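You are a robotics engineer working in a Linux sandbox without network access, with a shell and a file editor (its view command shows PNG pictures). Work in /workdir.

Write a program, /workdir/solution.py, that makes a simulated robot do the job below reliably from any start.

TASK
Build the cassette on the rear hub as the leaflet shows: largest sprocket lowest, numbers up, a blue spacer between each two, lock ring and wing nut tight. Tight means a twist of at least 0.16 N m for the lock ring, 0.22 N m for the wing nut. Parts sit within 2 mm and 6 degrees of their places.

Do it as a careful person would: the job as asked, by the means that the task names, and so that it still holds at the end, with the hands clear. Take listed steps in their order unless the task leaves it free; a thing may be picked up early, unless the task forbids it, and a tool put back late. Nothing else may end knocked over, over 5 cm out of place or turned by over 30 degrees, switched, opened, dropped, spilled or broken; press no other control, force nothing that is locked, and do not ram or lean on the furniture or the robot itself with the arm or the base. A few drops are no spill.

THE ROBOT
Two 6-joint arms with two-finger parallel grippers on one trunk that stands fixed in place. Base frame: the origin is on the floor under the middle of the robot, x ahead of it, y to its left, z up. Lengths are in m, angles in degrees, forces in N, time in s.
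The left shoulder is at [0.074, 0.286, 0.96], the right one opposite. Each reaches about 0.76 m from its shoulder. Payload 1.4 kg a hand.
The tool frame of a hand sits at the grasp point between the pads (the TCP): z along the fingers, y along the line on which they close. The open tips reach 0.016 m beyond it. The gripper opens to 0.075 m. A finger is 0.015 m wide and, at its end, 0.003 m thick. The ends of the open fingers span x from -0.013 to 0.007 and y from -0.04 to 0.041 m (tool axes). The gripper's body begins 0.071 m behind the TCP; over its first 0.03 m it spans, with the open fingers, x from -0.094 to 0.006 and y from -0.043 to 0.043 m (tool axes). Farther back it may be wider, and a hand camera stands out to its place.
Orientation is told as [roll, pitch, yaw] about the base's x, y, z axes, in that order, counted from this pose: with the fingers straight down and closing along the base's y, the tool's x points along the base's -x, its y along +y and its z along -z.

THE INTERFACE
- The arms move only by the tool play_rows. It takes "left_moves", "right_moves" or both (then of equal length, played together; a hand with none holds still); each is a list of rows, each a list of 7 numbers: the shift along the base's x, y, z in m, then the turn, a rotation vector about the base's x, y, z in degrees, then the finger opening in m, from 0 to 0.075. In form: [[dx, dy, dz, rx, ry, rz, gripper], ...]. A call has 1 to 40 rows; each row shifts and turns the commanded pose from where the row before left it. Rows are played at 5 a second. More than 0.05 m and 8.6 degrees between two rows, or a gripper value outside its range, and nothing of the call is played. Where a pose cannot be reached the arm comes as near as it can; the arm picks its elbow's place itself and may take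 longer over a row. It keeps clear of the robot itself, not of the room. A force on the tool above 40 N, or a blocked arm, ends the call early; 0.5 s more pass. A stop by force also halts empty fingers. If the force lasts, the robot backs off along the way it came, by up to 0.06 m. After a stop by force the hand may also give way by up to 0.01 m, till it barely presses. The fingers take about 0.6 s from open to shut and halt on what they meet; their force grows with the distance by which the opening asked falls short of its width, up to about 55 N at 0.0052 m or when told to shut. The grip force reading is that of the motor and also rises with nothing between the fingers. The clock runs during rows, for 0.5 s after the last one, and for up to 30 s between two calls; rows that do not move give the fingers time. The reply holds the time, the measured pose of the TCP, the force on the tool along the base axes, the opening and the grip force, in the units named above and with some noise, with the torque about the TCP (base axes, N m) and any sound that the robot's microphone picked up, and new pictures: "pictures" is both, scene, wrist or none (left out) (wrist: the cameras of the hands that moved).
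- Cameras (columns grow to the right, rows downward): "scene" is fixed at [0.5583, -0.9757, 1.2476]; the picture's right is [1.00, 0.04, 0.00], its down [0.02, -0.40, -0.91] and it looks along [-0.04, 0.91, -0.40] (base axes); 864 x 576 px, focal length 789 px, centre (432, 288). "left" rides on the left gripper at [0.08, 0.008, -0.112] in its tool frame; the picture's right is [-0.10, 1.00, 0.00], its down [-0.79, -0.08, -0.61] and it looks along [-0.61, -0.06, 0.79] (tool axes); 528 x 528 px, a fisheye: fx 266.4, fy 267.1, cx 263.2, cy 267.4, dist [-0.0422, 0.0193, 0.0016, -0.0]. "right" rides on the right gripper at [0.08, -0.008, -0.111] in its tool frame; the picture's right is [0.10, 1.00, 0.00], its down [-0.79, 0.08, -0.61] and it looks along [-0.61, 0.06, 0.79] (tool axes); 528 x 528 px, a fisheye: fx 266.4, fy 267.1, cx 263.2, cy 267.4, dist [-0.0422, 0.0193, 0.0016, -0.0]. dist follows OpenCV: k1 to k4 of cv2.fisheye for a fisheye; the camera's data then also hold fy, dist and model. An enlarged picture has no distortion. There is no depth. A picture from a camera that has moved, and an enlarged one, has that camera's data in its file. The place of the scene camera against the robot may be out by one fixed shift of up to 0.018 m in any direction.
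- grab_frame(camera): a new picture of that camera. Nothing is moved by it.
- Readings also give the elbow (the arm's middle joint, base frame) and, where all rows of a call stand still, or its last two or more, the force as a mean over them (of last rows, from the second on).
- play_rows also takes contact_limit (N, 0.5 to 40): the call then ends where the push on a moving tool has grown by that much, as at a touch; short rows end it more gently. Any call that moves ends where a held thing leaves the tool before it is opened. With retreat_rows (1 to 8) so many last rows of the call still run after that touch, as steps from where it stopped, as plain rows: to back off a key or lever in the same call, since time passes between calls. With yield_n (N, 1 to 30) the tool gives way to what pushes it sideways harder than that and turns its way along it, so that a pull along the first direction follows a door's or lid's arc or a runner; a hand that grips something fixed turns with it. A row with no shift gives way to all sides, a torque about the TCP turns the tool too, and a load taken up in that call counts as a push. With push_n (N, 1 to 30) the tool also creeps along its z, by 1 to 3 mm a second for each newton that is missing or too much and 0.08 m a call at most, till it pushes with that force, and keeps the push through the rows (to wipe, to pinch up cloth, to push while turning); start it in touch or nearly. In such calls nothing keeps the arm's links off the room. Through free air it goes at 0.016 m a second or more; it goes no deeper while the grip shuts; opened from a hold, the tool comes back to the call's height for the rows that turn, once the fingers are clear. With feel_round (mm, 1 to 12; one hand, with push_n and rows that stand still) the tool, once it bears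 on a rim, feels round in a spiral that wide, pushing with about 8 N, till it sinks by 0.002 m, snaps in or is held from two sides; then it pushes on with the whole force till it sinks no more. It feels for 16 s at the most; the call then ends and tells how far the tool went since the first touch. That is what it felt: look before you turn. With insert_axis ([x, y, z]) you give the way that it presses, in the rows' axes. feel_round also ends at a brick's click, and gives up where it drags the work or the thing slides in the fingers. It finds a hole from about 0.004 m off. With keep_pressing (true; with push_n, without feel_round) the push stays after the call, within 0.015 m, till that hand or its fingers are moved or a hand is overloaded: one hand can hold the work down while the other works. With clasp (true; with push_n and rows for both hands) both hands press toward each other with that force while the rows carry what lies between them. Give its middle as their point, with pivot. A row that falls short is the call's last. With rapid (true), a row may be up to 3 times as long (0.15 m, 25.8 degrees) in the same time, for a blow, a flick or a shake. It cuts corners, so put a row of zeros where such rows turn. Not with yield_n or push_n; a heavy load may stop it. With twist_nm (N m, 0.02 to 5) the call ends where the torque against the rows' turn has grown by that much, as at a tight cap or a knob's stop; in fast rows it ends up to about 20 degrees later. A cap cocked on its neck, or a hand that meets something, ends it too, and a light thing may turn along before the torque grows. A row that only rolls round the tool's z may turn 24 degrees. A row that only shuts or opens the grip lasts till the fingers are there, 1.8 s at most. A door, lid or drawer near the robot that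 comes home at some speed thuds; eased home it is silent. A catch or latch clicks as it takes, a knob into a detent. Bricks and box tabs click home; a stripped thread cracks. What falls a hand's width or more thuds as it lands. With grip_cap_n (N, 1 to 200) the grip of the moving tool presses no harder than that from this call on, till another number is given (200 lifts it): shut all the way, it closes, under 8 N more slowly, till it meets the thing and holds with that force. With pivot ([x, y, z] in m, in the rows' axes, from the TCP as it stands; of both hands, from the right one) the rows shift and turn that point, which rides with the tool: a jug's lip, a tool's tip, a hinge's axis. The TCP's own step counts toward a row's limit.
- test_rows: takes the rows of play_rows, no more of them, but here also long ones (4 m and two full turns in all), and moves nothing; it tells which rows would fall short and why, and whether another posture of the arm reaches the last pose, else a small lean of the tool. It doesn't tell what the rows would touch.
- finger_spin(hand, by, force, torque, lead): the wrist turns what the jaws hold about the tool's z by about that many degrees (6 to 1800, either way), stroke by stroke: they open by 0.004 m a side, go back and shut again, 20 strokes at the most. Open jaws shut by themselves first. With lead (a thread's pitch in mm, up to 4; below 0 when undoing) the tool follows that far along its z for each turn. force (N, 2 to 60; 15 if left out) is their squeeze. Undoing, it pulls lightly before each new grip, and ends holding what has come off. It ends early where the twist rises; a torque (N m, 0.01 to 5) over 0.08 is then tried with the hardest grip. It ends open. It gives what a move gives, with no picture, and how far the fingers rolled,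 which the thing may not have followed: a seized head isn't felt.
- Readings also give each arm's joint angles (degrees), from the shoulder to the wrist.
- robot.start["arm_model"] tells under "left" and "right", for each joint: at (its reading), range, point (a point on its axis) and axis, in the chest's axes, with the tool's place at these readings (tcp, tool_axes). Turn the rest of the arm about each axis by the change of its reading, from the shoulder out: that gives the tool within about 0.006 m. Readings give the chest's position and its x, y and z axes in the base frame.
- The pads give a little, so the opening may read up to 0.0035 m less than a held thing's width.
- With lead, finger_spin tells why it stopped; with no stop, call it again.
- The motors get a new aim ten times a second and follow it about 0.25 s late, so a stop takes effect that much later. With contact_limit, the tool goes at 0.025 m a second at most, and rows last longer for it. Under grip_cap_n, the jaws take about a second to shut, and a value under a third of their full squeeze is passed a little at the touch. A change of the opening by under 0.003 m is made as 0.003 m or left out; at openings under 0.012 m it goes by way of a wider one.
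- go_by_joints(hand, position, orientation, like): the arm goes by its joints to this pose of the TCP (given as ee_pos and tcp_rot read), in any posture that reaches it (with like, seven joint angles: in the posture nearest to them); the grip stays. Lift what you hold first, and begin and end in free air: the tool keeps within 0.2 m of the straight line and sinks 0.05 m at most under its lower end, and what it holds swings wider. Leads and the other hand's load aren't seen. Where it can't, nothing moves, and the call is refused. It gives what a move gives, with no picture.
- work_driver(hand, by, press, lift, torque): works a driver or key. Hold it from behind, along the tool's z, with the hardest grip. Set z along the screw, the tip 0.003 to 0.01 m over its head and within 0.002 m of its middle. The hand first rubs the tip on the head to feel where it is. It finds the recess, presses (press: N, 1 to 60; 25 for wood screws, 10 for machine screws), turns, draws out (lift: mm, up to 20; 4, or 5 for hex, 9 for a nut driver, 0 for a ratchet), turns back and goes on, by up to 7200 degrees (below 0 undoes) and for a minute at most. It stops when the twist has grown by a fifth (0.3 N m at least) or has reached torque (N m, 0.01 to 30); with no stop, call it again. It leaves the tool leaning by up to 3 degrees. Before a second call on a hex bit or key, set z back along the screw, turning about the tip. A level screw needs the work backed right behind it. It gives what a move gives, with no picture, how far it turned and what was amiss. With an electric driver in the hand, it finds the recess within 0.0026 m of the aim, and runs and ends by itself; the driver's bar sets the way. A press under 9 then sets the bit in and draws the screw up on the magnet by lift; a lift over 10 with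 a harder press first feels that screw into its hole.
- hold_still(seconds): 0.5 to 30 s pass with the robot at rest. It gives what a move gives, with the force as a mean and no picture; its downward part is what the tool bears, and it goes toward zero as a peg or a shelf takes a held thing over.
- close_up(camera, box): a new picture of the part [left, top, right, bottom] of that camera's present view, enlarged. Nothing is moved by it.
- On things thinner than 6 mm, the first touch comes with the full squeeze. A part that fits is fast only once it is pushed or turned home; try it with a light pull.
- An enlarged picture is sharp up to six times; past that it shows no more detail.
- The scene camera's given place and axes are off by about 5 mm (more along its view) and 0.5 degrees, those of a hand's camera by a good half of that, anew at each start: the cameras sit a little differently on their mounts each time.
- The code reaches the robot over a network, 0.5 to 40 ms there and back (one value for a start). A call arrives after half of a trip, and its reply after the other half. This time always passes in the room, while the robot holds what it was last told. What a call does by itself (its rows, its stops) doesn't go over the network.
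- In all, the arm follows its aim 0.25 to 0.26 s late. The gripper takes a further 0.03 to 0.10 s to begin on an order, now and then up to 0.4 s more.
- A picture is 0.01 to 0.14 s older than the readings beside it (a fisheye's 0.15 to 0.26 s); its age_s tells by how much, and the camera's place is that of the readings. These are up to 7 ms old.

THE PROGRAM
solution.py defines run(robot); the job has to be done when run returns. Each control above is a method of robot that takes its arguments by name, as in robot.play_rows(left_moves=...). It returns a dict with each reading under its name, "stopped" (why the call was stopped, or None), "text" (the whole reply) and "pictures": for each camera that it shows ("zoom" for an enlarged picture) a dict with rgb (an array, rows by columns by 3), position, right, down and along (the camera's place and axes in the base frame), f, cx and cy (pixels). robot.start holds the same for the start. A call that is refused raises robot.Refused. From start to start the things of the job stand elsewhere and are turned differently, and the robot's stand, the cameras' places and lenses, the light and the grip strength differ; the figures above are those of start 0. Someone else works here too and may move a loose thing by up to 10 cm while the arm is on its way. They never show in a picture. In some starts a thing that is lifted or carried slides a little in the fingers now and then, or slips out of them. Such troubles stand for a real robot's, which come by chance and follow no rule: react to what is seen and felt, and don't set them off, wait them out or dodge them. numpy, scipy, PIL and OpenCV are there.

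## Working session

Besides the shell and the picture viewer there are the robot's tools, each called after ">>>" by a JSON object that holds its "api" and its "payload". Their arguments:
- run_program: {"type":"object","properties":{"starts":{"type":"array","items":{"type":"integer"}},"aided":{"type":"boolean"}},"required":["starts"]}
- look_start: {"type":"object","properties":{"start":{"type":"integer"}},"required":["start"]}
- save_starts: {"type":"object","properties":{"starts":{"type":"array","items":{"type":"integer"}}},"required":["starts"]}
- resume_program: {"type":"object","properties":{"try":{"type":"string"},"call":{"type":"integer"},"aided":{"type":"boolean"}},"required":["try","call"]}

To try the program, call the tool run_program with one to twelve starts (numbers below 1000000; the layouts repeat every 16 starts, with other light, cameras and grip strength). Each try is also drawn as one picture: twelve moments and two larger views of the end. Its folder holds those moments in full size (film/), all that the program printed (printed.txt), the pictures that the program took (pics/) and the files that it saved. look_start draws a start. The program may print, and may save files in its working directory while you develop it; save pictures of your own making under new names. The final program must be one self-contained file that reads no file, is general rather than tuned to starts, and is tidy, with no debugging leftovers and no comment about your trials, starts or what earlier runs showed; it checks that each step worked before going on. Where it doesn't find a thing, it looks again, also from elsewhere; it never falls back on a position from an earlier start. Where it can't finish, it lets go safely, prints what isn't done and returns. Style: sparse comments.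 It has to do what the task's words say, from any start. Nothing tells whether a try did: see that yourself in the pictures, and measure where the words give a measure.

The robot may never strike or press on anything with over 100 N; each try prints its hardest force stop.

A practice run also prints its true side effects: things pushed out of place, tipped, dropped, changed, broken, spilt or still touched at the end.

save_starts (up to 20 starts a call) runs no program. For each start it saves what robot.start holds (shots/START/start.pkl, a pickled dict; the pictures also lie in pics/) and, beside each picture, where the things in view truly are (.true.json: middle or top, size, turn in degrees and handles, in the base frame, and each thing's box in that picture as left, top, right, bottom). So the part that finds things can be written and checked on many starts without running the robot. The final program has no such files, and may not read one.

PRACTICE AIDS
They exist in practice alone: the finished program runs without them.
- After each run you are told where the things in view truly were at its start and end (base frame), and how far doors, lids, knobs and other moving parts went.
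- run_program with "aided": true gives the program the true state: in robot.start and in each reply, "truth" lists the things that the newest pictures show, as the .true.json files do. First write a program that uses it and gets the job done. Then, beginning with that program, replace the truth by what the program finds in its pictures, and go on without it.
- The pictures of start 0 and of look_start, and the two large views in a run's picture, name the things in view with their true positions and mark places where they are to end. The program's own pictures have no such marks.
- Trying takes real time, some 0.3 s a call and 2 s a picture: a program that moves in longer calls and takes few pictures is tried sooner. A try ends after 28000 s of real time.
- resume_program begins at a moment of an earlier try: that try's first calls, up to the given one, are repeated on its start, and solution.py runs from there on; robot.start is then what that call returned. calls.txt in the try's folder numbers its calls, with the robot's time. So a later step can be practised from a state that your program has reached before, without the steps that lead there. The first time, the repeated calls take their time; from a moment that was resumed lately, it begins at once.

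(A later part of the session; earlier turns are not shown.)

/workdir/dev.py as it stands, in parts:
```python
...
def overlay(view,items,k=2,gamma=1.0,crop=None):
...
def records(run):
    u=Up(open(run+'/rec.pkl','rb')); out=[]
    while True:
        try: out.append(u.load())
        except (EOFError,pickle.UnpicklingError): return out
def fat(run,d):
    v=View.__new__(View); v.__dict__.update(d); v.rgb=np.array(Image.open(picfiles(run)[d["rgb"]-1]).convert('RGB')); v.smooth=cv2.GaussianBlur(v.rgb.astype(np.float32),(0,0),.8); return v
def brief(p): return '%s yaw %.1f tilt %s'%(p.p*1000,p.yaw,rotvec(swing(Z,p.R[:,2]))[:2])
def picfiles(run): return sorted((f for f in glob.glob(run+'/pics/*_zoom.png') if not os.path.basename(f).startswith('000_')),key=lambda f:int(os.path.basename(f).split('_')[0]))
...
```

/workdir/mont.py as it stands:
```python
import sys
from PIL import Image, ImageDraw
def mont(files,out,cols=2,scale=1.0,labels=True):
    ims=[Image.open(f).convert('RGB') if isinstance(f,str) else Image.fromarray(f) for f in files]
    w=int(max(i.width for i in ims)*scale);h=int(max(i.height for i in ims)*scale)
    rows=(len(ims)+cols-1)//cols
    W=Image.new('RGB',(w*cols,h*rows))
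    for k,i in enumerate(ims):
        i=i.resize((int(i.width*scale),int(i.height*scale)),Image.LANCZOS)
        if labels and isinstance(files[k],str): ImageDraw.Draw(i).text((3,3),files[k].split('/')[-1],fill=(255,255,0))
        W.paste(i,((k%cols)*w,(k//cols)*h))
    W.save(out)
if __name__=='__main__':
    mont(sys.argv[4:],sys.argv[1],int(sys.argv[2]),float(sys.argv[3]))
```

>>> {"api": "run_program", "payload": {"starts": [464,465,466,467,469,470,471,472,473,475,476,478], "aided": true}}

```text
start 464: the program ran to its end; ended at 3175 s after 2249 calls; force stops 0; side effects: none; picture: runs/049_start464/film.png
truly, at the start (base frame, m): rear hub middle [0.544, 0.0, 0.829], turned -90.0 degrees; spoke guard middle [0.65, 0.346, 0.762], turned -88.0 degrees; thirty-two tooth sprocket middle [0.655, 0.186, 0.762], turned -88.0 degrees; spacer middle [0.535, -0.211, 0.764], turned -90.0 degrees; twenty-eight tooth sprocket middle [0.49, 0.346, 0.762], turned -88.0 degrees; spacer middle [0.535, -0.291, 0.764], turned -90.0 degrees; twenty-four tooth sprocket middle [0.489, 0.181, 0.762], turned -88.0 degrees; spacer middle [0.435, -0.126, 0.764], turned -90.0 degrees; twenty-one tooth sprocket middle [0.618, -0.137, 0.762], turned -90.0 degrees; spacer middle [0.46, -0.196, 0.764], turned -90.0 degrees; eighteen tooth sprocket middle [0.622, -0.367, 0.762], turned -90.0 degrees; spacer middle [0.468, -0.266, 0.764], turned -90.0 degrees; sixteen tooth sprocket middle [0.625, -0.255, 0.762], turned -90.0 degrees; spacer middle [0.455, -0.336, 0.764], turned -90.0 degrees; fourteen tooth sprocket middle [0.512, -0.127, 0.762], turned -90.0 degrees; spacer middle [0.388, -0.181, 0.764], turned -90.0 degrees
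truly, at the end (base frame, m): rear hub middle [0.544, 0.0, 0.829], turned -90.0 degrees; spoke guard middle [0.544, -0.001, 0.853], turned -104.0 degrees; thirty-two tooth sprocket middle [0.544, 0.001, 0.855], turned -91.0 degrees; twenty-eight tooth sprocket middle [0.544, 0.001, 0.86], turned -91.0 degrees; spacer middle [0.544, -0.001, 0.876], turned -61.0 degrees; twenty-four tooth sprocket middle [0.543, 0.001, 0.864], turned -51.0 degrees; spacer middle [0.544, -0.001, 0.862], turned -71.0 degrees; twenty-one tooth sprocket middle [0.543, 0.0, 0.869], turned -11.0 degrees; spacer middle [0.544, -0.001, 0.867], turned -71.0 degrees; eighteen tooth sprocket middle [0.543, -0.001, 0.874], turned 29.0 degrees; spacer middle [0.544, -0.001, 0.881], turned -70.0 degrees; sixteen tooth sprocket middle [0.543, 0.0, 0.878], turned -50.0 degrees; spacer middle [0.545, -0.001, 0.885], turned -43.0 degrees; fourteen tooth sprocket middle [0.544, 0.0, 0.883], turned -90.0 degrees; spacer middle [0.545, -0.001, 0.857], turned -71.0 degrees; twelve tooth sprocket middle [0.544, 0.0, 0.888], turned -50.0 degrees

start 465: the program ran to its end; ended at 1477 s after 1194 calls; force stops 0; side effects: none; picture: runs/049_start465/film.png
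truly, at the start (base frame, m): rear hub middle [0.54, 0.05, 0.829], turned -90.0 degrees; spoke guard middle [0.581, 0.41, 0.762], turned -96.0 degrees; thirty-two tooth sprocket middle [0.564, 0.251, 0.762], turned -96.0 degrees; spacer middle [0.539, -0.162, 0.764], turned -89.0 degrees; twenty-eight tooth sprocket middle [0.423, 0.432, 0.762], turned -96.0 degrees; spacer middle [0.539, -0.242, 0.764], turned -89.0 degrees; twenty-four tooth sprocket middle [0.399, 0.269, 0.762], turned -96.0 degrees; spacer middle [0.438, -0.078, 0.764], turned -89.0 degrees; twenty-one tooth sprocket middle [0.621, -0.087, 0.762], turned -89.0 degrees; spacer middle [0.463, -0.147, 0.764], turned -89.0 degrees; eighteen tooth sprocket middle [0.627, -0.317, 0.762], turned -89.0 degrees; spacer middle [0.472, -0.217, 0.764], turned -89.0 degrees; sixteen tooth sprocket middle [0.629, -0.205, 0.762], turned -89.0 degrees; spacer middle [0.46, -0.288, 0.764], turned -89.0 degrees; fourteen tooth sprocket middle [0.515, -0.078, 0.762], turned -89.0 degrees; spacer middle [0.391, -0.133, 0.764], turned -89.0 degrees
truly, at the end (base frame, m): rear hub middle [0.54, 0.049, 0.829], turned -90.0 degrees; spoke guard middle [0.54, 0.049, 0.853], turned -107.0 degrees; thirty-two tooth sprocket middle [0.54, 0.051, 0.855], turned -89.0 degrees; spacer middle [0.54, 0.049, 0.872], turned -71.0 degrees; twenty-eight tooth sprocket middle [0.54, 0.051, 0.86], turned -90.0 degrees; spacer middle [0.54, 0.049, 0.881], turned -60.0 degrees; twenty-four tooth sprocket middle [0.54, 0.051, 0.864], turned -90.0 degrees; spacer middle [0.54, 0.049, 0.876], turned -80.0 degrees; twenty-one tooth sprocket middle [0.538, 0.049, 0.869], turned -11.0 degrees; spacer middle [0.54, 0.049, 0.867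], turned -71.0 degrees; eighteen tooth sprocket middle [0.539, 0.05, 0.874], turned -10.0 degrees; spacer middle [0.54, 0.049, 0.862], turned -60.0 degrees; sixteen tooth sprocket middle [0.54, 0.051, 0.878], turned -89.0 degrees; spacer middle [0.538, 0.05, 0.889], turned -50.0 degrees; fourteen tooth sprocket middle [0.54, 0.051, 0.883], turned -90.0 degrees; spacer middle [0.54, 0.049, 0.857], turned -71.0 degrees

start 466: the program ran to its end; ended at 2141 s after 1602 calls; force stops 0; side effects: none; picture: runs/049_start466/film.png
truly, at the start (base frame, m): rear hub middle [0.49, 0.2, 0.829], turned -90.0 degrees; spoke guard middle [0.584, 0.533, 0.762], turned -89.0 degrees; thirty-two tooth sprocket middle [0.587, 0.373, 0.762], turned -89.0 degrees; spacer middle [0.485, -0.011, 0.764], turned -90.0 degrees; twenty-eight tooth sprocket middle [0.425, 0.536, 0.762], turned -89.0 degrees; spacer middle [0.485, -0.091, 0.764], turned -90.0 degrees; twenty-four tooth sprocket middle [0.421, 0.37, 0.762], turned -89.0 degrees; spacer middle [0.385, 0.074, 0.764], turned -90.0 degrees; twenty-one tooth sprocket middle [0.568, 0.063, 0.762], turned -90.0 degrees; spacer middle [0.41, 0.004, 0.764], turned -90.0 degrees; eighteen tooth sprocket middle [0.572, -0.167, 0.762], turned -90.0 degrees; spacer middle [0.418, -0.066, 0.764], turned -90.0 degrees; sixteen tooth sprocket middle [0.575, -0.055, 0.762], turned -90.0 degrees; spacer middle [0.405, -0.136, 0.764], turned -90.0 degrees; fourteen tooth sprocket middle [0.462, 0.073, 0.762], turned -90.0 degrees; spacer middle [0.338, 0.019, 0.764], turned -90.0 degrees
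truly, at the end (base frame, m): rear hub middle [0.49, 0.2, 0.829], turned -90.0 degrees; spoke guard middle [0.49, 0.2, 0.853], turned -111.0 degrees; thirty-two tooth sprocket middle [0.492, 0.2, 0.855], turned -170.0 degrees; spacer middle [0.49, 0.199, 0.885], turned -60.0 degrees; twenty-eight tooth sprocket middle [0.49, 0.202, 0.86], turned -90.0 degrees; spacer middle [0.49, 0.199, 0.881], turned -60.0 degrees; twenty-four tooth sprocket middle [0.492, 0.2, 0.864], turned -170.0 degrees; spacer middle [0.49, 0.199, 0.857], turned -70.0 degrees; twenty-one tooth sprocket middle [0.49, 0.201, 0.869], turned -90.0 degrees; spacer middle [0.49, 0.199, 0.876], turned -61.0 degrees; eighteen tooth sprocket middle [0.49, 0.201, 0.874], turned -50.0 degrees; spacer middle [0.491, 0.199, 0.872], turned -53.0 degrees; sixteen tooth sprocket middle [0.49, 0.201, 0.878], turned -91.0 degrees; spacer middle [0.49, 0.2, 0.862], turned -49.0 degrees; fourteen tooth sprocket middle [0.49, 0.201, 0.883], turned -90.0 degrees; spacer middle [0.491, 0.199, 0.867], turned -52.0 degrees

start 467: the program ran to its end; ended at 2331 s after 1717 calls; force stops 1, the hardest at 40 N; side effects: none; picture: runs/049_start467/film.png
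truly, at the start (base frame, m): rear hub middle [0.49, 0.15, 0.829], turned -90.0 degrees; spoke guard middle [0.591, 0.484, 0.762], turned -89.0 degrees; thirty-two tooth sprocket middle [0.595, 0.324, 0.762], turned -89.0 degrees; spacer middle [0.507, -0.066, 0.764], turned -93.0 degrees; twenty-eight tooth sprocket middle [0.432, 0.485, 0.762], turned -89.0 degrees; spacer middle [0.503, -0.146, 0.764], turned -93.0 degrees; twenty-four tooth sprocket middle [0.429, 0.32, 0.762], turned -89.0 degrees; spacer middle [0.412, 0.024, 0.764], turned -93.0 degrees; twenty-one tooth sprocket middle [0.594, 0.003, 0.762], turned -93.0 degrees; spacer middle [0.433, -0.047, 0.764], turned -93.0 degrees; eighteen tooth sprocket middle [0.586, -0.227, 0.762], turned -93.0 degrees; spacer middle [0.437, -0.118, 0.764], turned -93.0 degrees; sixteen tooth sprocket middle [0.595, -0.115, 0.762], turned -93.0 degrees; spacer middle [0.42, -0.187, 0.764], turned -93.0 degrees; fourteen tooth sprocket middle [0.489, 0.018, 0.762], turned -93.0 degrees; spacer middle [0.362, -0.028, 0.764], turned -93.0 degrees
truly, at the end (base frame, m): rear hub middle [0.49, 0.15, 0.829], turned -90.0 degrees; spoke guard middle [0.49, 0.15, 0.853], turned -106.0 degrees; thirty-two tooth sprocket middle [0.491, 0.151, 0.855], turned -129.0 degrees; spacer middle [0.49, 0.149, 0.881], turned -72.0 degrees; twenty-eight tooth sprocket middle [0.491, 0.151, 0.86], turned -130.0 degrees; spacer middle [0.49, 0.149, 0.885], turned -63.0 degrees; twenty-four tooth sprocket middle [0.492, 0.15, 0.864], turned -170.0 degrees; spacer middle [0.49, 0.149, 0.872], turned -71.0 degrees; twenty-one tooth sprocket middle [0.491, 0.151, 0.869], turned -130.0 degrees; spacer middle [0.49, 0.149, 0.876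], turned -70.0 degrees; eighteen tooth sprocket middle [0.49, 0.151, 0.874], turned -89.0 degrees; spacer middle [0.49, 0.149, 0.867], turned -70.0 degrees; sixteen tooth sprocket middle [0.489, 0.15, 0.878], turned -50.0 degrees; spacer middle [0.49, 0.149, 0.862], turned -62.0 degrees; fourteen tooth sprocket middle [0.49, 0.151, 0.883], turned -90.0 degrees; spacer middle [0.49, 0.149, 0.857], turned -62.0 degrees

start 469: the program ran to its end; ended at 2112 s after 1542 calls; force stops 0; side effects: none; picture: runs/049_start469/film.png
truly, at the start (base frame, m): rear hub middle [0.438, 0.152, 0.829], turned -88.0 degrees; spoke guard middle [0.568, 0.498, 0.762], turned -90.0 degrees; thirty-two tooth sprocket middle [0.569, 0.338, 0.762], turned -90.0 degrees; spacer middle [0.435, -0.061, 0.764], turned -90.0 degrees; twenty-eight tooth sprocket middle [0.409, 0.503, 0.762], turned -90.0 degrees; spacer middle [0.435, -0.141, 0.764], turned -90.0 degrees; twenty-four tooth sprocket middle [0.403, 0.338, 0.762], turned -90.0 degrees; spacer middle [0.335, 0.024, 0.764], turned -90.0 degrees; twenty-one tooth sprocket middle [0.518, 0.013, 0.762], turned -90.0 degrees; spacer middle [0.36, -0.046, 0.764], turned -90.0 degrees; eighteen tooth sprocket middle [0.522, -0.217, 0.762], turned -90.0 degrees; spacer middle [0.368, -0.116, 0.764], turned -90.0 degrees; sixteen tooth sprocket middle [0.525, -0.105, 0.762], turned -90.0 degrees; spacer middle [0.355, -0.186, 0.764], turned -90.0 degrees; fourteen tooth sprocket middle [0.412, 0.023, 0.762], turned -90.0 degrees; spacer middle [0.288, -0.031, 0.764], turned -90.0 degrees
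truly, at the end (base frame, m): rear hub middle [0.438, 0.152, 0.829], turned -89.0 degrees; spoke guard middle [0.438, 0.152, 0.853], turned -106.0 degrees; thirty-two tooth sprocket middle [0.438, 0.154, 0.855], turned -88.0 degrees; spacer middle [0.439, 0.151, 0.872], turned -69.0 degrees; twenty-eight tooth sprocket middle [0.438, 0.154, 0.86], turned -88.0 degrees; spacer middle [0.439, 0.151, 0.862], turned -59.0 degrees; twenty-four tooth sprocket middle [0.438, 0.153, 0.864], turned -88.0 degrees; spacer middle [0.439, 0.151, 0.885], turned -68.0 degrees; twenty-one tooth sprocket middle [0.438, 0.153, 0.869], turned -88.0 degrees; spacer middle [0.439, 0.151, 0.881], turned -58.0 degrees; eighteen tooth sprocket middle [0.437, 0.152, 0.874], turned -8.0 degrees; spacer middle [0.439, 0.152, 0.857], turned -60.0 degrees; sixteen tooth sprocket middle [0.438, 0.153, 0.878], turned -47.0 degrees; spacer middle [0.439, 0.151, 0.867], turned -48.0 degrees; fourteen tooth sprocket middle [0.438, 0.153, 0.883], turned -88.0 degrees; spacer middle [0.439, 0.152, 0.876], turned -58.0 degrees

start 470: the program ran to its end; ended at 294 s after 351 calls; force stops 0; side effects: none; picture: runs/049_start470/film.png
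truly, at the start (base frame, m): rear hub middle [0.575, 0.15, 0.829], turned 164.0 degrees; spoke guard middle [0.583, 0.476, 0.762], turned -95.0 degrees; thirty-two tooth sprocket middle [0.57, 0.316, 0.762], turned -95.0 degrees; spacer middle [0.557, -0.064, 0.764], turned -90.0 degrees; twenty-eight tooth sprocket middle [0.425, 0.494, 0.762], turned -95.0 degrees; spacer middle [0.558, -0.144, 0.764], turned -90.0 degrees; twenty-four tooth sprocket middle [0.404, 0.33, 0.762], turned -95.0 degrees; spacer middle [0.457, 0.02, 0.764], turned -90.0 degrees; twenty-one tooth sprocket middle [0.64, 0.01, 0.762], turned -90.0 degrees; spacer middle [0.482, -0.05, 0.764], turned -90.0 degrees; eighteen tooth sprocket middle [0.645, -0.22, 0.762], turned -90.0 degrees; spacer middle [0.49, -0.12, 0.764], turned -90.0 degrees; sixteen tooth sprocket middle [0.647, -0.108, 0.762], turned -90.0 degrees; spacer middle [0.478, -0.19, 0.764], turned -90.0 degrees; fourteen tooth sprocket middle [0.534, 0.019, 0.762], turned -90.0 degrees; spacer middle [0.41, -0.035, 0.764], turned -90.0 degrees
truly, at the end (base frame, m): rear hub middle [0.575, 0.15, 0.829], turned 164.0 degrees; spoke guard middle [0.579, 0.155, 0.885], turned -119.0 degrees; thirty-two tooth sprocket middle [0.57, 0.316, 0.762], turned -95.0 degrees; spacer middle [0.557, -0.064, 0.764], turned -90.0 degrees; twenty-eight tooth sprocket middle [0.425, 0.494, 0.762], turned -95.0 degrees; spacer middle [0.558, -0.144, 0.764], turned -90.0 degrees; twenty-four tooth sprocket middle [0.404, 0.33, 0.762], turned -95.0 degrees; spacer middle [0.457, 0.02, 0.764], turned -90.0 degrees; twenty-one tooth sprocket middle [0.64, 0.01, 0.762], turned -90.0 degrees; spacer middle [0.482, -0.05, 0.764], turned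 -90.0 degrees; eighteen tooth sprocket middle [0.645, -0.22, 0.762], turned -90.0 degrees; spacer middle [0.49, -0.12, 0.764], turned -90.0 degrees; sixteen tooth sprocket middle [0.647, -0.108, 0.762], turned -90.0 degrees; spacer middle [0.478, -0.19, 0.764], turned -90.0 degrees; fourteen tooth sprocket middle [0.534, 0.019, 0.762], turned -90.0 degrees; spacer middle [0.41, -0.035, 0.764], turned -90.0 degrees

start 471: the program ran to its end; ended at 2234 s after 1610 calls; force stops 0; side effects: none; picture: runs/049_start471/film.png
truly, at the start (base frame, m): rear hub middle [0.39, 0.15, 0.829], turned -90.0 degrees; spoke guard middle [0.429, 0.489, 0.762], turned -99.0 degrees; thirty-two tooth sprocket middle [0.406, 0.331, 0.762], turned -99.0 degrees; spacer middle [0.424, -0.062, 0.764], turned -92.0 degrees; twenty-eight tooth sprocket middle [0.272, 0.517, 0.762], turned -99.0 degrees; spacer middle [0.421, -0.142, 0.764], turned -92.0 degrees; twenty-four tooth sprocket middle [0.241, 0.355, 0.762], turned -99.0 degrees; spacer middle [0.327, 0.026, 0.764], turned -92.0 degrees; twenty-one tooth sprocket middle [0.509, 0.009, 0.762], turned -92.0 degrees; spacer middle [0.349, -0.045, 0.764], turned -92.0 degrees; eighteen tooth sprocket middle [0.506, -0.221, 0.762], turned -92.0 degrees; spacer middle [0.355, -0.115, 0.764], turned -92.0 degrees; sixteen tooth sprocket middle [0.512, -0.109, 0.762], turned -92.0 degrees; spacer middle [0.34, -0.184, 0.764], turned -92.0 degrees; fourteen tooth sprocket middle [0.403, 0.022, 0.762], turned -92.0 degrees; spacer middle [0.278, -0.027, 0.764], turned -92.0 degrees
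truly, at the end (base frame, m): rear hub middle [0.39, 0.15, 0.829], turned -90.0 degrees; spoke guard middle [0.39, 0.15, 0.853], turned -115.0 degrees; thirty-two tooth sprocket middle [0.39, 0.152, 0.855], turned -89.0 degrees; spacer middle [0.39, 0.149, 0.881], turned -72.0 degrees; twenty-eight tooth sprocket middle [0.392, 0.151, 0.86], turned -170.0 degrees; spacer middle [0.39, 0.149, 0.885], turned -63.0 degrees; twenty-four tooth sprocket middle [0.389, 0.15, 0.864], turned -9.0 degrees; spacer middle [0.39, 0.149, 0.862], turned -62.0 degrees; twenty-one tooth sprocket middle [0.39, 0.151, 0.869], turned -90.0 degrees; spacer middle [0.39, 0.149, 0.872], turned -64.0 degrees; eighteen tooth sprocket middle [0.389, 0.15, 0.874], turned -9.0 degrees; spacer middle [0.391, 0.149, 0.867], turned -52.0 degrees; sixteen tooth sprocket middle [0.389, 0.151, 0.878], turned -49.0 degrees; spacer middle [0.39, 0.15, 0.876], turned -52.0 degrees; fourteen tooth sprocket middle [0.39, 0.151, 0.883], turned -89.0 degrees; spacer middle [0.391, 0.15, 0.857], turned -62.0 degrees

start 472: the program ran to its end; ended at 2141 s after 1591 calls; force stops 0; side effects: none; picture: runs/049_start472/film.png
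truly, at the start (base frame, m): rear hub middle [0.44, 0.15, 0.829], turned -90.0 degrees; spoke guard middle [0.501, 0.504, 0.762], turned -86.0 degrees; thirty-two tooth sprocket middle [0.514, 0.345, 0.762], turned -86.0 degrees; spacer middle [0.428, -0.067, 0.764], turned -89.0 degrees; twenty-eight tooth sprocket middle [0.342, 0.497, 0.762], turned -86.0 degrees; spacer middle [0.429, -0.147, 0.764], turned -89.0 degrees; twenty-four tooth sprocket middle [0.348, 0.332, 0.762], turned -86.0 degrees; spacer middle [0.327, 0.017, 0.764], turned -89.0 degrees; twenty-one tooth sprocket middle [0.51, 0.008, 0.762], turned -89.0 degrees; spacer middle [0.353, -0.053, 0.764], turned -89.0 degrees; eighteen tooth sprocket middle [0.516, -0.222, 0.762], turned -89.0 degrees; spacer middle [0.361, -0.122, 0.764], turned -89.0 degrees; sixteen tooth sprocket middle [0.518, -0.11, 0.762], turned -89.0 degrees; spacer middle [0.349, -0.193, 0.764], turned -89.0 degrees; fourteen tooth sprocket middle [0.404, 0.017, 0.762], turned -89.0 degrees; spacer middle [0.28, -0.038, 0.764], turned -89.0 degrees
truly, at the end (base frame, m): rear hub middle [0.44, 0.15, 0.829], turned -90.0 degrees; spoke guard middle [0.44, 0.15, 0.853], turned -98.0 degrees; thirty-two tooth sprocket middle [0.44, 0.152, 0.855], turned -90.0 degrees; spacer middle [0.44, 0.149, 0.885], turned -59.0 degrees; twenty-eight tooth sprocket middle [0.44, 0.151, 0.86], turned -89.0 degrees; spacer middle [0.44, 0.149, 0.867], turned -59.0 degrees; twenty-four tooth sprocket middle [0.44, 0.151, 0.864], turned -90.0 degrees; spacer middle [0.44, 0.149, 0.876], turned -58.0 degrees; twenty-one tooth sprocket middle [0.44, 0.151, 0.869], turned -90.0 degrees; spacer middle [0.44, 0.149, 0.881], turned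 -59.0 degrees; eighteen tooth sprocket middle [0.439, 0.15, 0.874], turned -10.0 degrees; spacer middle [0.44, 0.149, 0.857], turned -58.0 degrees; sixteen tooth sprocket middle [0.439, 0.151, 0.878], turned -51.0 degrees; spacer middle [0.441, 0.149, 0.862], turned -49.0 degrees; fourteen tooth sprocket middle [0.44, 0.151, 0.883], turned -90.0 degrees; spacer middle [0.44, 0.149, 0.872], turned -58.0 degrees

start 473: the program ran to its end; ended at 2482 s after 1867 calls; force stops 0; side effects: none; picture: runs/049_start473/film.png
truly, at the start (base frame, m): rear hub middle [0.49, 0.1, 0.829], turned -90.0 degrees; spoke guard middle [0.562, 0.437, 0.762], turned -96.0 degrees; thirty-two tooth sprocket middle [0.547, 0.278, 0.762], turned -96.0 degrees; spacer middle [0.499, -0.112, 0.764], turned -87.0 degrees; twenty-eight tooth sprocket middle [0.405, 0.458, 0.762], turned -96.0 degrees; spacer middle [0.503, -0.192, 0.764], turned -87.0 degrees; twenty-four tooth sprocket middle [0.381, 0.294, 0.762], turned -96.0 degrees; spacer middle [0.395, -0.032, 0.764], turned -87.0 degrees; twenty-one tooth sprocket middle [0.579, -0.034, 0.762], turned -87.0 degrees; spacer middle [0.423, -0.101, 0.764], turned -87.0 degrees; eighteen tooth sprocket middle [0.593, -0.264, 0.762], turned -87.0 degrees; spacer middle [0.435, -0.17, 0.764], turned -87.0 degrees; sixteen tooth sprocket middle [0.591, -0.152, 0.762], turned -87.0 degrees; spacer middle [0.425, -0.241, 0.764], turned -87.0 degrees; fourteen tooth sprocket middle [0.472, -0.03, 0.762], turned -87.0 degrees; spacer middle [0.351, -0.089, 0.764], turned -87.0 degrees
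truly, at the end (base frame, m): rear hub middle [0.49, 0.1, 0.829], turned -90.0 degrees; spoke guard middle [0.49, 0.1, 0.853], turned -103.0 degrees; thirty-two tooth sprocket middle [0.49, 0.102, 0.855], turned -91.0 degrees; spacer middle [0.49, 0.099, 0.876], turned -80.0 degrees; twenty-eight tooth sprocket middle [0.49, 0.102, 0.86], turned -90.0 degrees; spacer middle [0.49, 0.1, 0.881], turned -44.0 degrees; twenty-four tooth sprocket middle [0.49, 0.102, 0.864], turned -90.0 degrees; spacer middle [0.49, 0.099, 0.867], turned -78.0 degrees; twenty-one tooth sprocket middle [0.489, 0.101, 0.869], turned -50.0 degrees; spacer middle [0.49, 0.099, 0.862], turned -69.0 degrees; eighteen tooth sprocket middle [0.489, 0.1, 0.874], turned -11.0 degrees; spacer middle [0.49, 0.099, 0.872], turned -67.0 degrees; sixteen tooth sprocket middle [0.489, 0.1, 0.878], turned -10.0 degrees; spacer middle [0.49, 0.099, 0.885], turned -84.0 degrees; fourteen tooth sprocket middle [0.49, 0.101, 0.883], turned -90.0 degrees; spacer middle [0.49, 0.099, 0.857], turned -68.0 degrees

start 475: the program ran to its end; ended at 2354 s after 1751 calls; force stops 0; side effects: none; picture: runs/049_start475/film.png
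truly, at the start (base frame, m): rear hub middle [0.49, 0.1, 0.829], turned -90.0 degrees; spoke guard middle [0.495, 0.427, 0.762], turned -89.0 degrees; thirty-two tooth sprocket middle [0.498, 0.267, 0.762], turned -89.0 degrees; spacer middle [0.492, -0.11, 0.764], turned -88.0 degrees; twenty-eight tooth sprocket middle [0.336, 0.429, 0.762], turned -89.0 degrees; spacer middle [0.494, -0.19, 0.764], turned -88.0 degrees; twenty-four tooth sprocket middle [0.332, 0.264, 0.762], turned -89.0 degrees; spacer middle [0.39, -0.028, 0.764], turned -88.0 degrees; twenty-one tooth sprocket middle [0.573, -0.034, 0.762], turned -88.0 degrees; spacer middle [0.417, -0.097, 0.764], turned -88.0 degrees; eighteen tooth sprocket middle [0.583, -0.264, 0.762], turned -88.0 degrees; spacer middle [0.426, -0.167, 0.764], turned -88.0 degrees; sixteen tooth sprocket middle [0.583, -0.152, 0.762], turned -88.0 degrees; spacer middle [0.415, -0.237, 0.764], turned -88.0 degrees; fourteen tooth sprocket middle [0.467, -0.027, 0.762], turned -88.0 degrees; spacer middle [0.344, -0.084, 0.764], turned -88.0 degrees
truly, at the end (base frame, m): rear hub middle [0.49, 0.1, 0.829], turned -90.0 degrees; spoke guard middle [0.489, 0.1, 0.853], turned -94.0 degrees; thirty-two tooth sprocket middle [0.489, 0.102, 0.855], turned -91.0 degrees; spacer middle [0.49, 0.099, 0.876], turned -79.0 degrees; twenty-eight tooth sprocket middle [0.489, 0.101, 0.86], turned -91.0 degrees; spacer middle [0.49, 0.099, 0.881], turned -59.0 degrees; twenty-four tooth sprocket middle [0.488, 0.101, 0.864], turned -51.0 degrees; spacer middle [0.49, 0.099, 0.872], turned -70.0 degrees; twenty-one tooth sprocket middle [0.488, 0.1, 0.869], turned -11.0 degrees; spacer middle [0.489, 0.099, 0.862], turned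 -69.0 degrees; eighteen tooth sprocket middle [0.488, 0.1, 0.874], turned -10.0 degrees; spacer middle [0.49, 0.099, 0.867], turned -70.0 degrees; sixteen tooth sprocket middle [0.489, 0.1, 0.878], turned -50.0 degrees; spacer middle [0.49, 0.099, 0.885], turned -60.0 degrees; fourteen tooth sprocket middle [0.489, 0.101, 0.883], turned -90.0 degrees; spacer middle [0.49, 0.099, 0.857], turned -69.0 degrees

start 476: the program ran to its end; ended at 2382 s after 1900 calls; force stops 0; side effects: none; picture: runs/049_start476/film.png
truly, at the start (base frame, m): rear hub middle [0.54, 0.05, 0.829], turned -90.0 degrees; spoke guard middle [0.565, 0.408, 0.762], turned -90.0 degrees; thirty-two tooth sprocket middle [0.567, 0.249, 0.762], turned -90.0 degrees; spacer middle [0.535, -0.161, 0.764], turned -90.0 degrees; twenty-eight tooth sprocket middle [0.406, 0.413, 0.762], turned -90.0 degrees; spacer middle [0.535, -0.241, 0.764], turned -90.0 degrees; twenty-four tooth sprocket middle [0.401, 0.248, 0.762], turned -90.0 degrees; spacer middle [0.435, -0.076, 0.764], turned -90.0 degrees; twenty-one tooth sprocket middle [0.618, -0.087, 0.762], turned -90.0 degrees; spacer middle [0.46, -0.146, 0.764], turned -90.0 degrees; eighteen tooth sprocket middle [0.622, -0.317, 0.762], turned -90.0 degrees; spacer middle [0.468, -0.216, 0.764], turned -90.0 degrees; sixteen tooth sprocket middle [0.625, -0.205, 0.762], turned -90.0 degrees; spacer middle [0.455, -0.286, 0.764], turned -90.0 degrees; fourteen tooth sprocket middle [0.512, -0.077, 0.762], turned -90.0 degrees; spacer middle [0.388, -0.131, 0.764], turned -90.0 degrees
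truly, at the end (base frame, m): rear hub middle [0.54, 0.049, 0.829], turned -89.0 degrees; spoke guard middle [0.54, 0.05, 0.853], turned -96.0 degrees; thirty-two tooth sprocket middle [0.538, 0.051, 0.855], turned -49.0 degrees; twenty-eight tooth sprocket middle [0.54, 0.051, 0.86], turned -90.0 degrees; spacer middle [0.54, 0.049, 0.885], turned -60.0 degrees; twenty-four tooth sprocket middle [0.538, 0.05, 0.864], turned -50.0 degrees; twenty-one tooth sprocket middle [0.538, 0.049, 0.869], turned -10.0 degrees; spacer middle [0.54, 0.049, 0.867], turned -71.0 degrees; eighteen tooth sprocket middle [0.538, 0.049, 0.874], turned -10.0 degrees; spacer middle [0.54, 0.049, 0.876], turned -60.0 degrees; sixteen tooth sprocket middle [0.54, 0.051, 0.878], turned -89.0 degrees; spacer middle [0.54, 0.049, 0.881], turned -50.0 degrees; fourteen tooth sprocket middle [0.539, 0.051, 0.883], turned -89.0 degrees; spacer middle [0.54, 0.049, 0.857], turned -71.0 degrees; twelve tooth sprocket middle [0.539, 0.05, 0.888], turned -49.0 degrees; axle sleeve middle [0.539, 0.049, 0.894], turned -30.0 degrees

start 478: the program ran to its end; ended at 2486 s after 1783 calls; force stops 0; side effects: none; picture: runs/049_start478/film.png
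truly, at the start (base frame, m): rear hub middle [0.537, 0.052, 0.829], turned -92.0 degrees; spoke guard middle [0.563, 0.388, 0.762], turned -89.0 degrees; thirty-two tooth sprocket middle [0.567, 0.229, 0.762], turned -89.0 degrees; spacer middle [0.535, -0.161, 0.764], turned -90.0 degrees; twenty-eight tooth sprocket middle [0.403, 0.389, 0.762], turned -89.0 degrees; spacer middle [0.535, -0.241, 0.764], turned -90.0 degrees; twenty-four tooth sprocket middle [0.402, 0.224, 0.762], turned -89.0 degrees; spacer middle [0.435, -0.076, 0.764], turned -90.0 degrees; twenty-one tooth sprocket middle [0.618, -0.087, 0.762], turned -90.0 degrees; spacer middle [0.46, -0.146, 0.764], turned -90.0 degrees; eighteen tooth sprocket middle [0.622, -0.317, 0.762], turned -90.0 degrees; spacer middle [0.468, -0.216, 0.764], turned -90.0 degrees; sixteen tooth sprocket middle [0.625, -0.205, 0.762], turned -90.0 degrees; spacer middle [0.455, -0.286, 0.764], turned -90.0 degrees; fourteen tooth sprocket middle [0.512, -0.077, 0.762], turned -90.0 degrees; spacer middle [0.388, -0.131, 0.764], turned -90.0 degrees
truly, at the end (base frame, m): rear hub middle [0.537, 0.052, 0.829], turned -92.0 degrees; spoke guard middle [0.537, 0.052, 0.853], turned -90.0 degrees; thirty-two tooth sprocket middle [0.536, 0.054, 0.855], turned -50.0 degrees; twenty-eight tooth sprocket middle [0.537, 0.054, 0.86], turned -92.0 degrees; spacer middle [0.537, 0.052, 0.885], turned -61.0 degrees; twenty-four tooth sprocket middle [0.536, 0.053, 0.864], turned -51.0 degrees; twenty-one tooth sprocket middle [0.535, 0.052, 0.869], turned -11.0 degrees; spacer middle [0.537, 0.051, 0.867], turned -73.0 degrees; eighteen tooth sprocket middle [0.536, 0.051, 0.874], turned 28.0 degrees; spacer middle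 [0.537, 0.052, 0.872], turned -61.0 degrees; sixteen tooth sprocket middle [0.536, 0.053, 0.878], turned -51.0 degrees; spacer middle [0.538, 0.052, 0.881], turned -51.0 degrees; fourteen tooth sprocket middle [0.537, 0.053, 0.883], turned -91.0 degrees; spacer middle [0.537, 0.052, 0.857], turned -72.0 degrees; twelve tooth sprocket middle [0.536, 0.053, 0.888], turned -51.0 degrees; axle sleeve middle [0.536, 0.052, 0.894], turned -66.0 degrees
```

```bash
cd /workdir; grep RESULT runs/049_*/log.txt; timeout 100 python3 s2.py 049 | cut -c1-1500
```

```text
runs/049_start464/log.txt:[p442 3167.2s] RESULT 19
runs/049_start465/log.txt:[p288 1465.9s] RESULT 14
runs/049_start466/log.txt:[p354 2135.1s] RESULT 20
runs/049_start467/log.txt:[p368 2325.0s] RESULT 20
runs/049_start469/log.txt:[p345 2105.1s] RESULT 20
runs/049_start470/log.txt:[p114 281.6s] RESULT 0
runs/049_start471/log.txt:[p359 2225.8s] RESULT 20
runs/049_start472/log.txt:[p352 2134.5s] RESULT 20
runs/049_start473/log.txt:[p406 2474.8s] RESULT 20
runs/049_start475/log.txt:[p381 2347.7s] RESULT 20
runs/049_start476/log.txt:[p413 2372.2s] RESULT 19
runs/049_start478/log.txt:[p369 2478.5s] RESULT 20
464 l44 S S l40 S S r44 <moved> l44 S l40 S S l44 S l44 S S r44 S r44 S S r44 S r44 S S r44 S r44 S r44 S r68 <moved> l40 <moved> l48 <gone> S r44 m S r44 S r44 m S r44 S r64 m m m m S r44 m m S r75 <that side of the wing nut rest> r75 m S <the wing nut does not get tigh> S !!if time.time() - T0 > LIMIT and not _keepalive: _keepalive.a !!RuntimeError: out of real time 
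  RESULT 19
465 l36 S S l36 S S l36 S l36 S m m m m m S r48 S l36 S m S l44 S r48 S S r48 m S r48 S S l36 S r48 S r48 S r48 m S r48 m S <NOARM> S <NOARM> S <NOARM> 
  RESULT 14
466 l36 S S l28 S S S l16 S l28 S S l32 S l28 S S l16 S l32 S S l20 S r32 S S l16 S l48 m S l36 S l16 S l24 S l48 S l16 S l24 S l16 S l32 S <notin> S stray stray stray 
  RESULT 20
467 l32 S S l28 S <the 32-tooth sprocket is caugh> S S l20 S l28 S S l44 S l28 S S l32 S r52 <LOST> r52 S S l20 S r52 S S l20 S r52 S l36 S l24 S l48 S r52 S l24 S l24 m S l20 m m S l48 m S 
  RESULT 20
469 l28 S S l28 S S l20 S l28 S S l36 S l28 S S l32 S l28 S S l24 S r48 S S l16 S r48 S l16 S l16 S l16 S r48 S l16 S r68 m S l16 m m S r78 S 
  RESULT 20
470 l36 S stray <heldup> S stray <heldup> S stray <heldup> S stray <heldup> S stray <heldup> S stray <heldup> S stray <heldup> S stray <heldup> S stray <heldup> S stray <heldup> S stray <heldup> S stray <heldup> 
  RESULT 0
471 l28 S S l28 S S l16 S l28 S S l16 S l28 S S l20 S l28 S m m m S l16 S r40 S S l28 S r40 S l20 S l16 S l32 S r40 m S l16 S l20 S l16 m S r75 <that side of the wing nut rest> r75 m m S 
  RESULT 20
472 l28 S S l28 S S l24 S l28 S S l32 S l28 S S l36 S l28 S S l16 S r48 S S l16 S r48 m S l16 S l16 S l24 S r48 m S l16 S l24 S l16 S r75 <that side of the wing nut rest> r75 m S 
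  RESULT 20
473 l28 S S l28 S S l24 S l28 S S l24 S l28 S m m S l24 S r48 <LOST> r44 S S l40 S r48 S S l40 S r48 <LOST> r48 S r48 S <NOARM> S l40 <gone> S l24 S l24 m S r48 S l24 S r48 m S l28 S l44 m S l24 S r40 S 
  RESULT 20
475 l28 S S l28 S <the 32-tooth sprocket is caugh> S S l24 S l28 S S l28 S l28 S S l40 S r44 S S l24 S r48 S S l40 S r48 S r48 S l24 m S r48 S r48 m S l28 m S l40 S l24 m S r40 m S 
  RESULT 20
476 l36 S S l36 S S l36 S l36 S S l36 m S l36 S S l40 S r48 S S r48 S r48 S S r48 S r48 S r48 m S l40 S r48 S r48 S l40 S m m m m <gone> S m m m m m m <the lock ring does not go on> S <gone> S r64 S l36 S r40 !!if time.time() - T0 > LIMIT and not _keepalive: _keepalive.a !!RuntimeError: out of real time 
  RESULT 19
478 l36 S S l36 S S l36 S l36 S S l36 S l36 S S l40 S r48 S S r48 S r48 S S r48 S r48 S r48 m m m m S l40 S r48 S r48 S l36 S r44 m S l36 S r40 S 
  RESULT 20
```

```bash
cd /workdir && sed -n 1,40p runs/049_start470/log.txt | cut -c1-420; echo ......; grep -v "settle\|held\|site" runs/049_start465/log.txt | tail -48 | cut -c1-200
```

```text
[p58 56.5s] HUB 0.85 [578.32 147.12 890.6 ] yaw 162.2 tilt [-0.3  -0.84]
[p58 56.5s] CK 84 p0
[p58 56.5s] ===== spoke guard left lean 36 yaw 170 slant 0
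[p60 67.4s] close 0.95 [-0.42 -0.16  0.38] yaw 0.0 tilt [0.04 0.04]
[p60 70.4s]       settle 0 [ 0.24 -2.24 -1.27 -0.24 -0.24  0.08]
[p60 72.3s]       settle 1 [ 0.04 -1.34 -0.17 -0.42 -0.2   0.25]
[p60 74.3s]       settle 2 [-0.66 -0.84 -0.27  0.04  0.16 -0.02]
[p61 75.0s] close 0.93 [ 0.52 -2.25  0.14] yaw -0.0 tilt [-0.06 -0.03]
[p61 77.2s]       settle 0 [ 1.19  0.2   2.59  0.17 -0.22 -0.16]
[p61 79.2s]       settle 1 [ 0.39 -0.6   1.69 -0.08 -0.2  -0.24]
[p62 79.9s] close 0.92 [ 0.36 -0.43 -0.1 ] yaw 0.0 tilt [0.02 0.01]
[p62 83.2s]   sank True [-2.67 -0.19  0.55 -0.22  0.31  0.06]
[p63 84.8s]   down 0.91 [ 0.87  0.49 -1.95]
[p63 86.5s]   w 50.4 of 50.9
[p64 89.6s]   held 0.92 [ 1.25  0.71 -0.36] yaw 0.0 tilt [-0.04 -0.03] w 50.4 corner [-18.49  39.14  -2.61]
[p65 94.3s]   held 0.92 [ 0.04 -0.1  -0.11] yaw -0.0 tilt [-0.04  0.1 ] w 50.4 corner [-18.53  39.24  -2.51]
[p65 94.3s]   site 0.81 [ 0.05 -0.26 -0.98] yaw 0.3 tilt [-0.41 -0.3 ]
[p65 94.3s]     at [-1.84  0.16 53.06] yaw 169.5 tilt [0.63 0.73] [-1.3  1.  -0.5]
[p66 96.9s]   held 0.93 [0.02 0.   0.03] yaw 0.0 tilt [0.01 0.03] w 50.4 corner [-18.55  39.24  -2.56]
[p66 96.9s]   site 0.90 [ 0.25 -1.6   0.48] yaw 0.1 tilt [ 0.03 -0.04]
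[p66 96.9s]     at [-7.36 -1.08 24.63] yaw 169.6 tilt [0.24 0.86] [0.4 0.1 0.4]
[p66 100.0s]       settle 0 [-1.53 -1.93 -2.24 -0.49  0.26 -0.31]
[p66 101.9s]       settle 1 [-0.03 -1.43  1.26 -0.3  -0.07 -0.12]
[p66 103.8s]       settle 2 [-0.33 -0.73 -0.14  0.02 -0.02  0.02]
[p67 109.6s]   eye 0.17 0.62 [-10.62  -2.7  -12.71] yaw 170.3 tilt [ 36.75 -32.34] hub [ 0.23 -0.16 -0.  ] [-2.9 -0.2 -2. ]
[p68 109.6s]   eye 0.97 0.80 [-3.37 -5.03 -6.96] yaw 170.6 tilt [ 45.26 -17.52] hub [ 0.27 -0.11 -0.  ] [-2.9 -0.2 -2. ]
[p68 109.6s] SEAT spoke guard [-1.65 -5.54 32.51] yaw 170.6 tilt [ 45.26 -17.52]
[p69 119.1s]   site 0.72 [ 4.69 -2.83 -0.12] yaw -1.0 tilt [1.4  0.56]
[p70 121.5s]   site 0.73 [-0.63  0.58  0.03] yaw -0.1 tilt [ 0.02 -0.03]
[p70 122.5s] STRAYED [ 23.48   5.7  -26.25  -0.2    0.13  -0.21] clock: 122.5
left_ee_pos: [0.5024, 0.1889, 1.0099]
left_tcp_rot: [1.1, -34.2, -37.3]
left_wrist_force: [-2.9, 0.6, -3.0]
left_wrist_torque: [0.0, -0.08, 0.02]
left_width: 0.0613
left_gripper_force: 0.1
left_joint angles: [11.3, 20.7, 0.0, 76.7, 50.8, 76.8, -21.9]
left_elbow: [0.171, 0.2781, 1.2071]

[p70 124.0s] TROUBLE the right arm is held up
......
[p266 1304.6s]   w 59.0 of 60.6
[p268 1315.4s]     at [-0.31  3.25 50.01] yaw 0.3 tilt [ 0.42 -0.12] [-2.3 -2.7 -1.6]
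[p269 1319.6s]     at [-0.58  2.79 20.23] yaw 0.2 tilt [0.73 0.48] [1.4 0.2 1.3]
[p270 1332.2s]     at [-0.58  0.18  0.09] yaw -0.1 tilt [-0.03 -0.08] [-0.9 -0.2  1.6]
[p271 1337.9s]     at [-1.45  2.52 -0.14] yaw 0.1 tilt [-2.12 -1.15] [-1.1 -0.7  1.2]
[p271 1337.9s]   MISS 0
[p272 1352.1s]     at [ 0.38 -0.6  -5.1 ] yaw 0.2 tilt [1.44 0.78] [-0.1  0.6  1. ]
[p273 1369.6s]   eye 0.78 0.59 [-0.66 -0.43 -7.04] yaw 0.3 tilt [-0.22  0.27] hub [0.95 0.32 0.  ] [ 4.1 -1.   4. ]
[p273 1369.6s] SEAT 14-tooth sprocket [-0.11  0.11 -0.06] yaw 0.3 tilt [-0.22  0.27]
[p273 1369.6s] CK 1118 p14
[p273 1369.6s] ===== spacer right lean 48 yaw 130 slant 0
[p275 1377.7s] close 0.74 [ 0.   -0.05 -0.49] yaw -0.0 tilt [ 0.01 -0.03]
[p276 1381.2s] close 0.77 [-0.1  -1.76 -0.17] yaw 0.0 tilt [0.   0.02]
[p277 1384.0s] close 0.78 [0.13 0.1  0.1 ] yaw 0.0 tilt [ 0.01 -0.  ]
[p277 1387.0s]   sank True [ 0.04  0.02 -0.24 -0.14 -0.15 -0.22]
[p278 1387.8s]   down 0.78 [-0.17 -0.32  0.65]
[p278 1389.6s]   w 39.7 of 42.0
[p280 1401.2s]     at [ 2.84  1.79 46.07] yaw 129.6 tilt [ 0.19 -0.17] [ 0.1 -0.2  0.6]
[p281 1404.5s]     at [ 3.04  1.46 13.82] yaw 129.6 tilt [ 0.23 -0.14] [ 0.4 -0.2  1.3]
[p282 1414.5s]     at [-1.36 -1.68  0.07] yaw 130.2 tilt [0.29 0.08] [1.4 0.3 3.4]
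[p282 1414.5s]   MISS 0
[p283 1430.2s]     at [-0.7   1.17 -2.93] yaw 130.4 tilt [0.9  0.73] [ 0.2 -0.6  2. ]
[p284 1451.8s]   eye 0.51 0.53 [ 2.12  0.45 -8.95] yaw 130.1 tilt [1.19 0.31] hub [ 0.57 -0.45 -0.  ] [ 2.8 -1.4  3.2]
[p284 1451.8s] SEAT spacer [ 0.82 -0.83 -1.61] yaw 130.1 tilt [1.19 0.31]
[p284 1451.8s] TROUBLE no arm can bring the spacer to the hub
[p285 1457.6s] FOOT 0.77 [ 1.09  0.01 -0.  ] yaw 0.4 tilt [-0.03  0.  ]
[p286 1458.5s]   eye 0.52 0.54 [ 1.08 -0.15 -7.8 ] yaw 130.2 tilt [2.42 1.3 ] hub [ 0.58 -0.39 -0.  ] [-0.5  1.6 -1.6]
[p286 1458.5s] SEAT spacer [ 0.61 -0.62 -1.41] yaw 130.2 tilt [2.42 1.3 ]
[p286 1458.5s] TROUBLE no arm can bring the spacer to the hub
[p287 1464.2s] FOOT 0.79 [ 1.13  0.05 -0.  ] yaw 0.3 tilt [-0.03  0.  ]
[p288 1465.9s]   eye 0.55 0.54 [ 0.87 -0.25 -7.8 ] yaw 130.3 tilt [3.66 1.53] hub [ 0.58 -0.39 -0.  ] [-0.1  0.5 -2.8]
[p288 1465.9s] SEAT spacer [ 0.56 -0.56 -1.6 ] yaw 130.3 tilt [3.66 1.53]
[p288 1465.9s] TROUBLE no arm can bring the spacer to the hub
[p288 1465.9s] Traceback (most recent call last):
  File "solution.py", line 2205, in run
    b.mount(p)
    ~~~~~~~^^^
  File "solution.py", line 2078, in mount
    if self.advance():
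       ~~~~~~~~~~~~^^
  File "solution.py", line 2030, in advance
    self.expected = self.fetch()
                    ~~~~~~~~~~^^
  File "solution.py", line 1988, in fetch
    raise Stuck(f"no arm can bring the {part.name} to the hub")
<run_path>.Stuck: no arm can bring the spacer to the hub

[p288 1465.9s] RESULT 14
```

```bash
cd /workdir && cat > /tmp/f.py <<'E'
from dev import *
run='runs/049_start465'
R=[r for r in records(run) if r['tag']=='locate' and r['views'][0]['rgb'] in (284,288)]
ims=[]
for r in R:
    print(r['where'],r['views'][0]['rgb'],'%.2f'%r['score'],brief(r['pose']))
    v=fat(run,r['views'][0]); ims.append(overlay(v,[(r['shape'],r['pose'],r['a'][2])],1,.6)[::-1,::-1])
F=picfiles(run)
ims=ims[:2]+[(255*(np.array(Image.open(F[k-1]).convert('RGB'))/255.)**.6).astype(np.uint8)[::-1,::-1] for k in (284,283)]
F=picfiles('runs/049_start470')
ims+=[(255*(np.array(Image.open(F[k-1]).convert('RGB'))/255.)**.6).astype(np.uint8)[::-1,::-1] for k in (68,70)]
mont([i.copy() for i in ims],'/tmp/m.png',3,1)
E
timeout 200 python3 - < /tmp/f.py; ls runs/049_start470/film; grep -n "STRAYED\|SEAT" runs/049_start470/log.txt | cut -c1-120; grep -B3 -A12 "no arm can" runs/049_start473/log.txt | grep -v settle | cut -c1-170
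```

```text
observe<inspect 284 0.51 [541.3   43.47 880.02] yaw 38.3 tilt [-0.27 -1.52]
observe<inspect 284 0.53 [540.87  45.68 888.95] yaw -91.8 tilt [-0.55 -0.32]
observe<inspect 288 0.55 [540.72  44.72 881.14] yaw 38.5 tilt [ 0.87 -4.03]
observe<inspect 288 0.54 [540.96  45.66 888.93] yaw -91.8 tilt [-0.55 -0.32]
00_0s.png
01_20s.png
02_40s.png
03_61s.png
04_79s.png
05_98s.png
06_124s.png
07_146s.png
08_172s.png
09_203s.png
10_252s.png
11_294s.png
27:[p68 109.6s] SEAT spoke guard [-1.65 -5.54 32.51] yaw 170.6 tilt [ 45.26 -17.52]
30:[p70 122.5s] STRAYED [ 23.48   5.7  -26.25  -0.2    0.13  -0.21] clock: 122.5
43:[p72 128.6s] SEAT spoke guard [-1.67 -5.53 32.56] yaw 170.6 tilt [ 45.32 -17.58]
47:[p74 138.1s] STRAYED [ 21.52   6.07 -23.19  -0.62  -0.14   0.1 ] clock: 138.1
60:[p76 144.9s] SEAT spoke guard [-1.67 -5.52 32.53] yaw 170.7 tilt [ 45.33 -17.59]
63:[p78 152.4s] STRAYED [ 24.01   7.64 -22.15   0.46   0.23   0.21] clock: 152.4
75:[p80 159.2s] SEAT spoke guard [-1.67 -5.52 32.54] yaw 170.7 tilt [ 45.33 -17.59]
78:[p82 165.1s] STRAYED [ 23.77   5.46 -23.91  -0.11   0.01   0.05] clock: 165.1
90:[p84 171.2s] SEAT spoke guard [-1.67 -5.52 32.53] yaw 170.7 tilt [ 45.33 -17.59]
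93:[p86 178.5s] STRAYED [ 22.98   6.29 -23.13   0.08  -0.18  -0.05] clock: 178.5
105:[p88 184.6s] SEAT spoke guard [-1.66 -5.51 32.51] yaw 170.6 tilt [ 45.31 -17.64]
108:[p90 192.1s] STRAYED [ 25.28   5.47 -21.79   0.14  -0.25  -0.41] clock: 192.1
120:[p92 198.9s] SEAT spoke guard [-1.67 -5.53 32.53] yaw 170.7 tilt [ 45.33 -17.58]
123:[p94 205.6s] STRAYED [ 23.43   6.22 -22.07  -0.02  -0.41   0.05] clock: 205.6
136:[p96 213.3s] SEAT spoke guard [-1.67 -5.52 32.52] yaw 170.7 tilt [ 45.33 -17.6 ]
139:[p98 220.9s] STRAYED [ 22.82   4.84 -23.44  -0.54   0.07  -0.14] clock: 220.9
151:[p100 228.4s] SEAT spoke guard [-1.67 -5.52 32.53] yaw 170.7 tilt [ 45.32 -17.61]
156:[p102 239.0s] STRAYED [ 24.89   5.89 -24.22  -0.3   -0.25  -0.33] clock: 239.0
168:[p104 246.0s] SEAT spoke guard [-1.66 -5.51 32.51] yaw 170.6 tilt [ 45.31 -17.64]
171:[p106 252.8s] STRAYED [ 26.39   7.05 -23.84   0.56  -0.14   0.12] clock: 252.8
184:[p108 258.9s] SEAT spoke guard [-1.67 -5.52 32.53] yaw 170.7 tilt [ 45.33 -17.59]
187:[p110 265.8s] STRAYED [ 25.01   6.06 -22.45   0.31   0.01   0.07] clock: 265.8
199:[p112 271.9s] SEAT spoke guard [-1.67 -5.52 32.55] yaw 170.7 tilt [ 45.32 -17.58]
202:[p114 279.3s] STRAYED [ 22.92   6.32 -22.86  -0.12  -0.12  -0.04] clock: 279.3
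[p266 1235.4s]   eye 0.50 0.46 [  1.73   1.01 -11.31] yaw 120.0 tilt [ 4.64 -5.08] hub [-0.26 -0.6  -0.  ] [ 5.4 -3.2  3.7]
[p266 1235.4s] SEAT spacer [ 0.32 -0.33  0.89] yaw 120.0 tilt [ 4.64 -5.08]
[p266 1235.4s] TROUBLE no arm can bring the spacer to the hub
[p267 1241.2s] FOOT 0.73 [ 0.76 -0.03 -0.  ] yaw 0.1 tilt [0.   0.01]
[p268 1242.1s]   eye 0.54 0.47 [  1.22   0.49 -10.  ] yaw 120.0 tilt [ 6.02 -6.85] hub [-0.22 -0.56 -0.  ] [-1.   0.8 -1.5]
[p268 1242.1s] SEAT spacer [ 0.33 -0.35  1.58] yaw 120.0 tilt [ 6.02 -6.85]
[p268 1242.1s] ===== spacer left lean 40 yaw 140 slant 0
[p269 1246.3s] TROUBLE the spacer is not where it was
[p270 1254.5s] FOOT 0.73 [-0.41  0.55 -0.  ] yaw 0.2 tilt [-0.01  0.  ]
[p271 1254.5s]   eye 0.54 0.47 [ 0.36 -0.14 -8.71] yaw 119.9 tilt [ 7.47 -7.2 ] hub [-1.36 -0.03  0.  ] [-1.   0.8 -1.5]
[p271 1254.5s] SEAT spacer [ 0.24 -0.25  2.01] yaw 119.9 tilt [ 7.47 -7.2 ]
[p271 1254.5s] ===== spacer left lean 24 yaw 130 slant 0
[p273 1261.6s] close 0.75 [1.78 0.86 1.  ] yaw 0.0 tilt [0.09 0.15]
```

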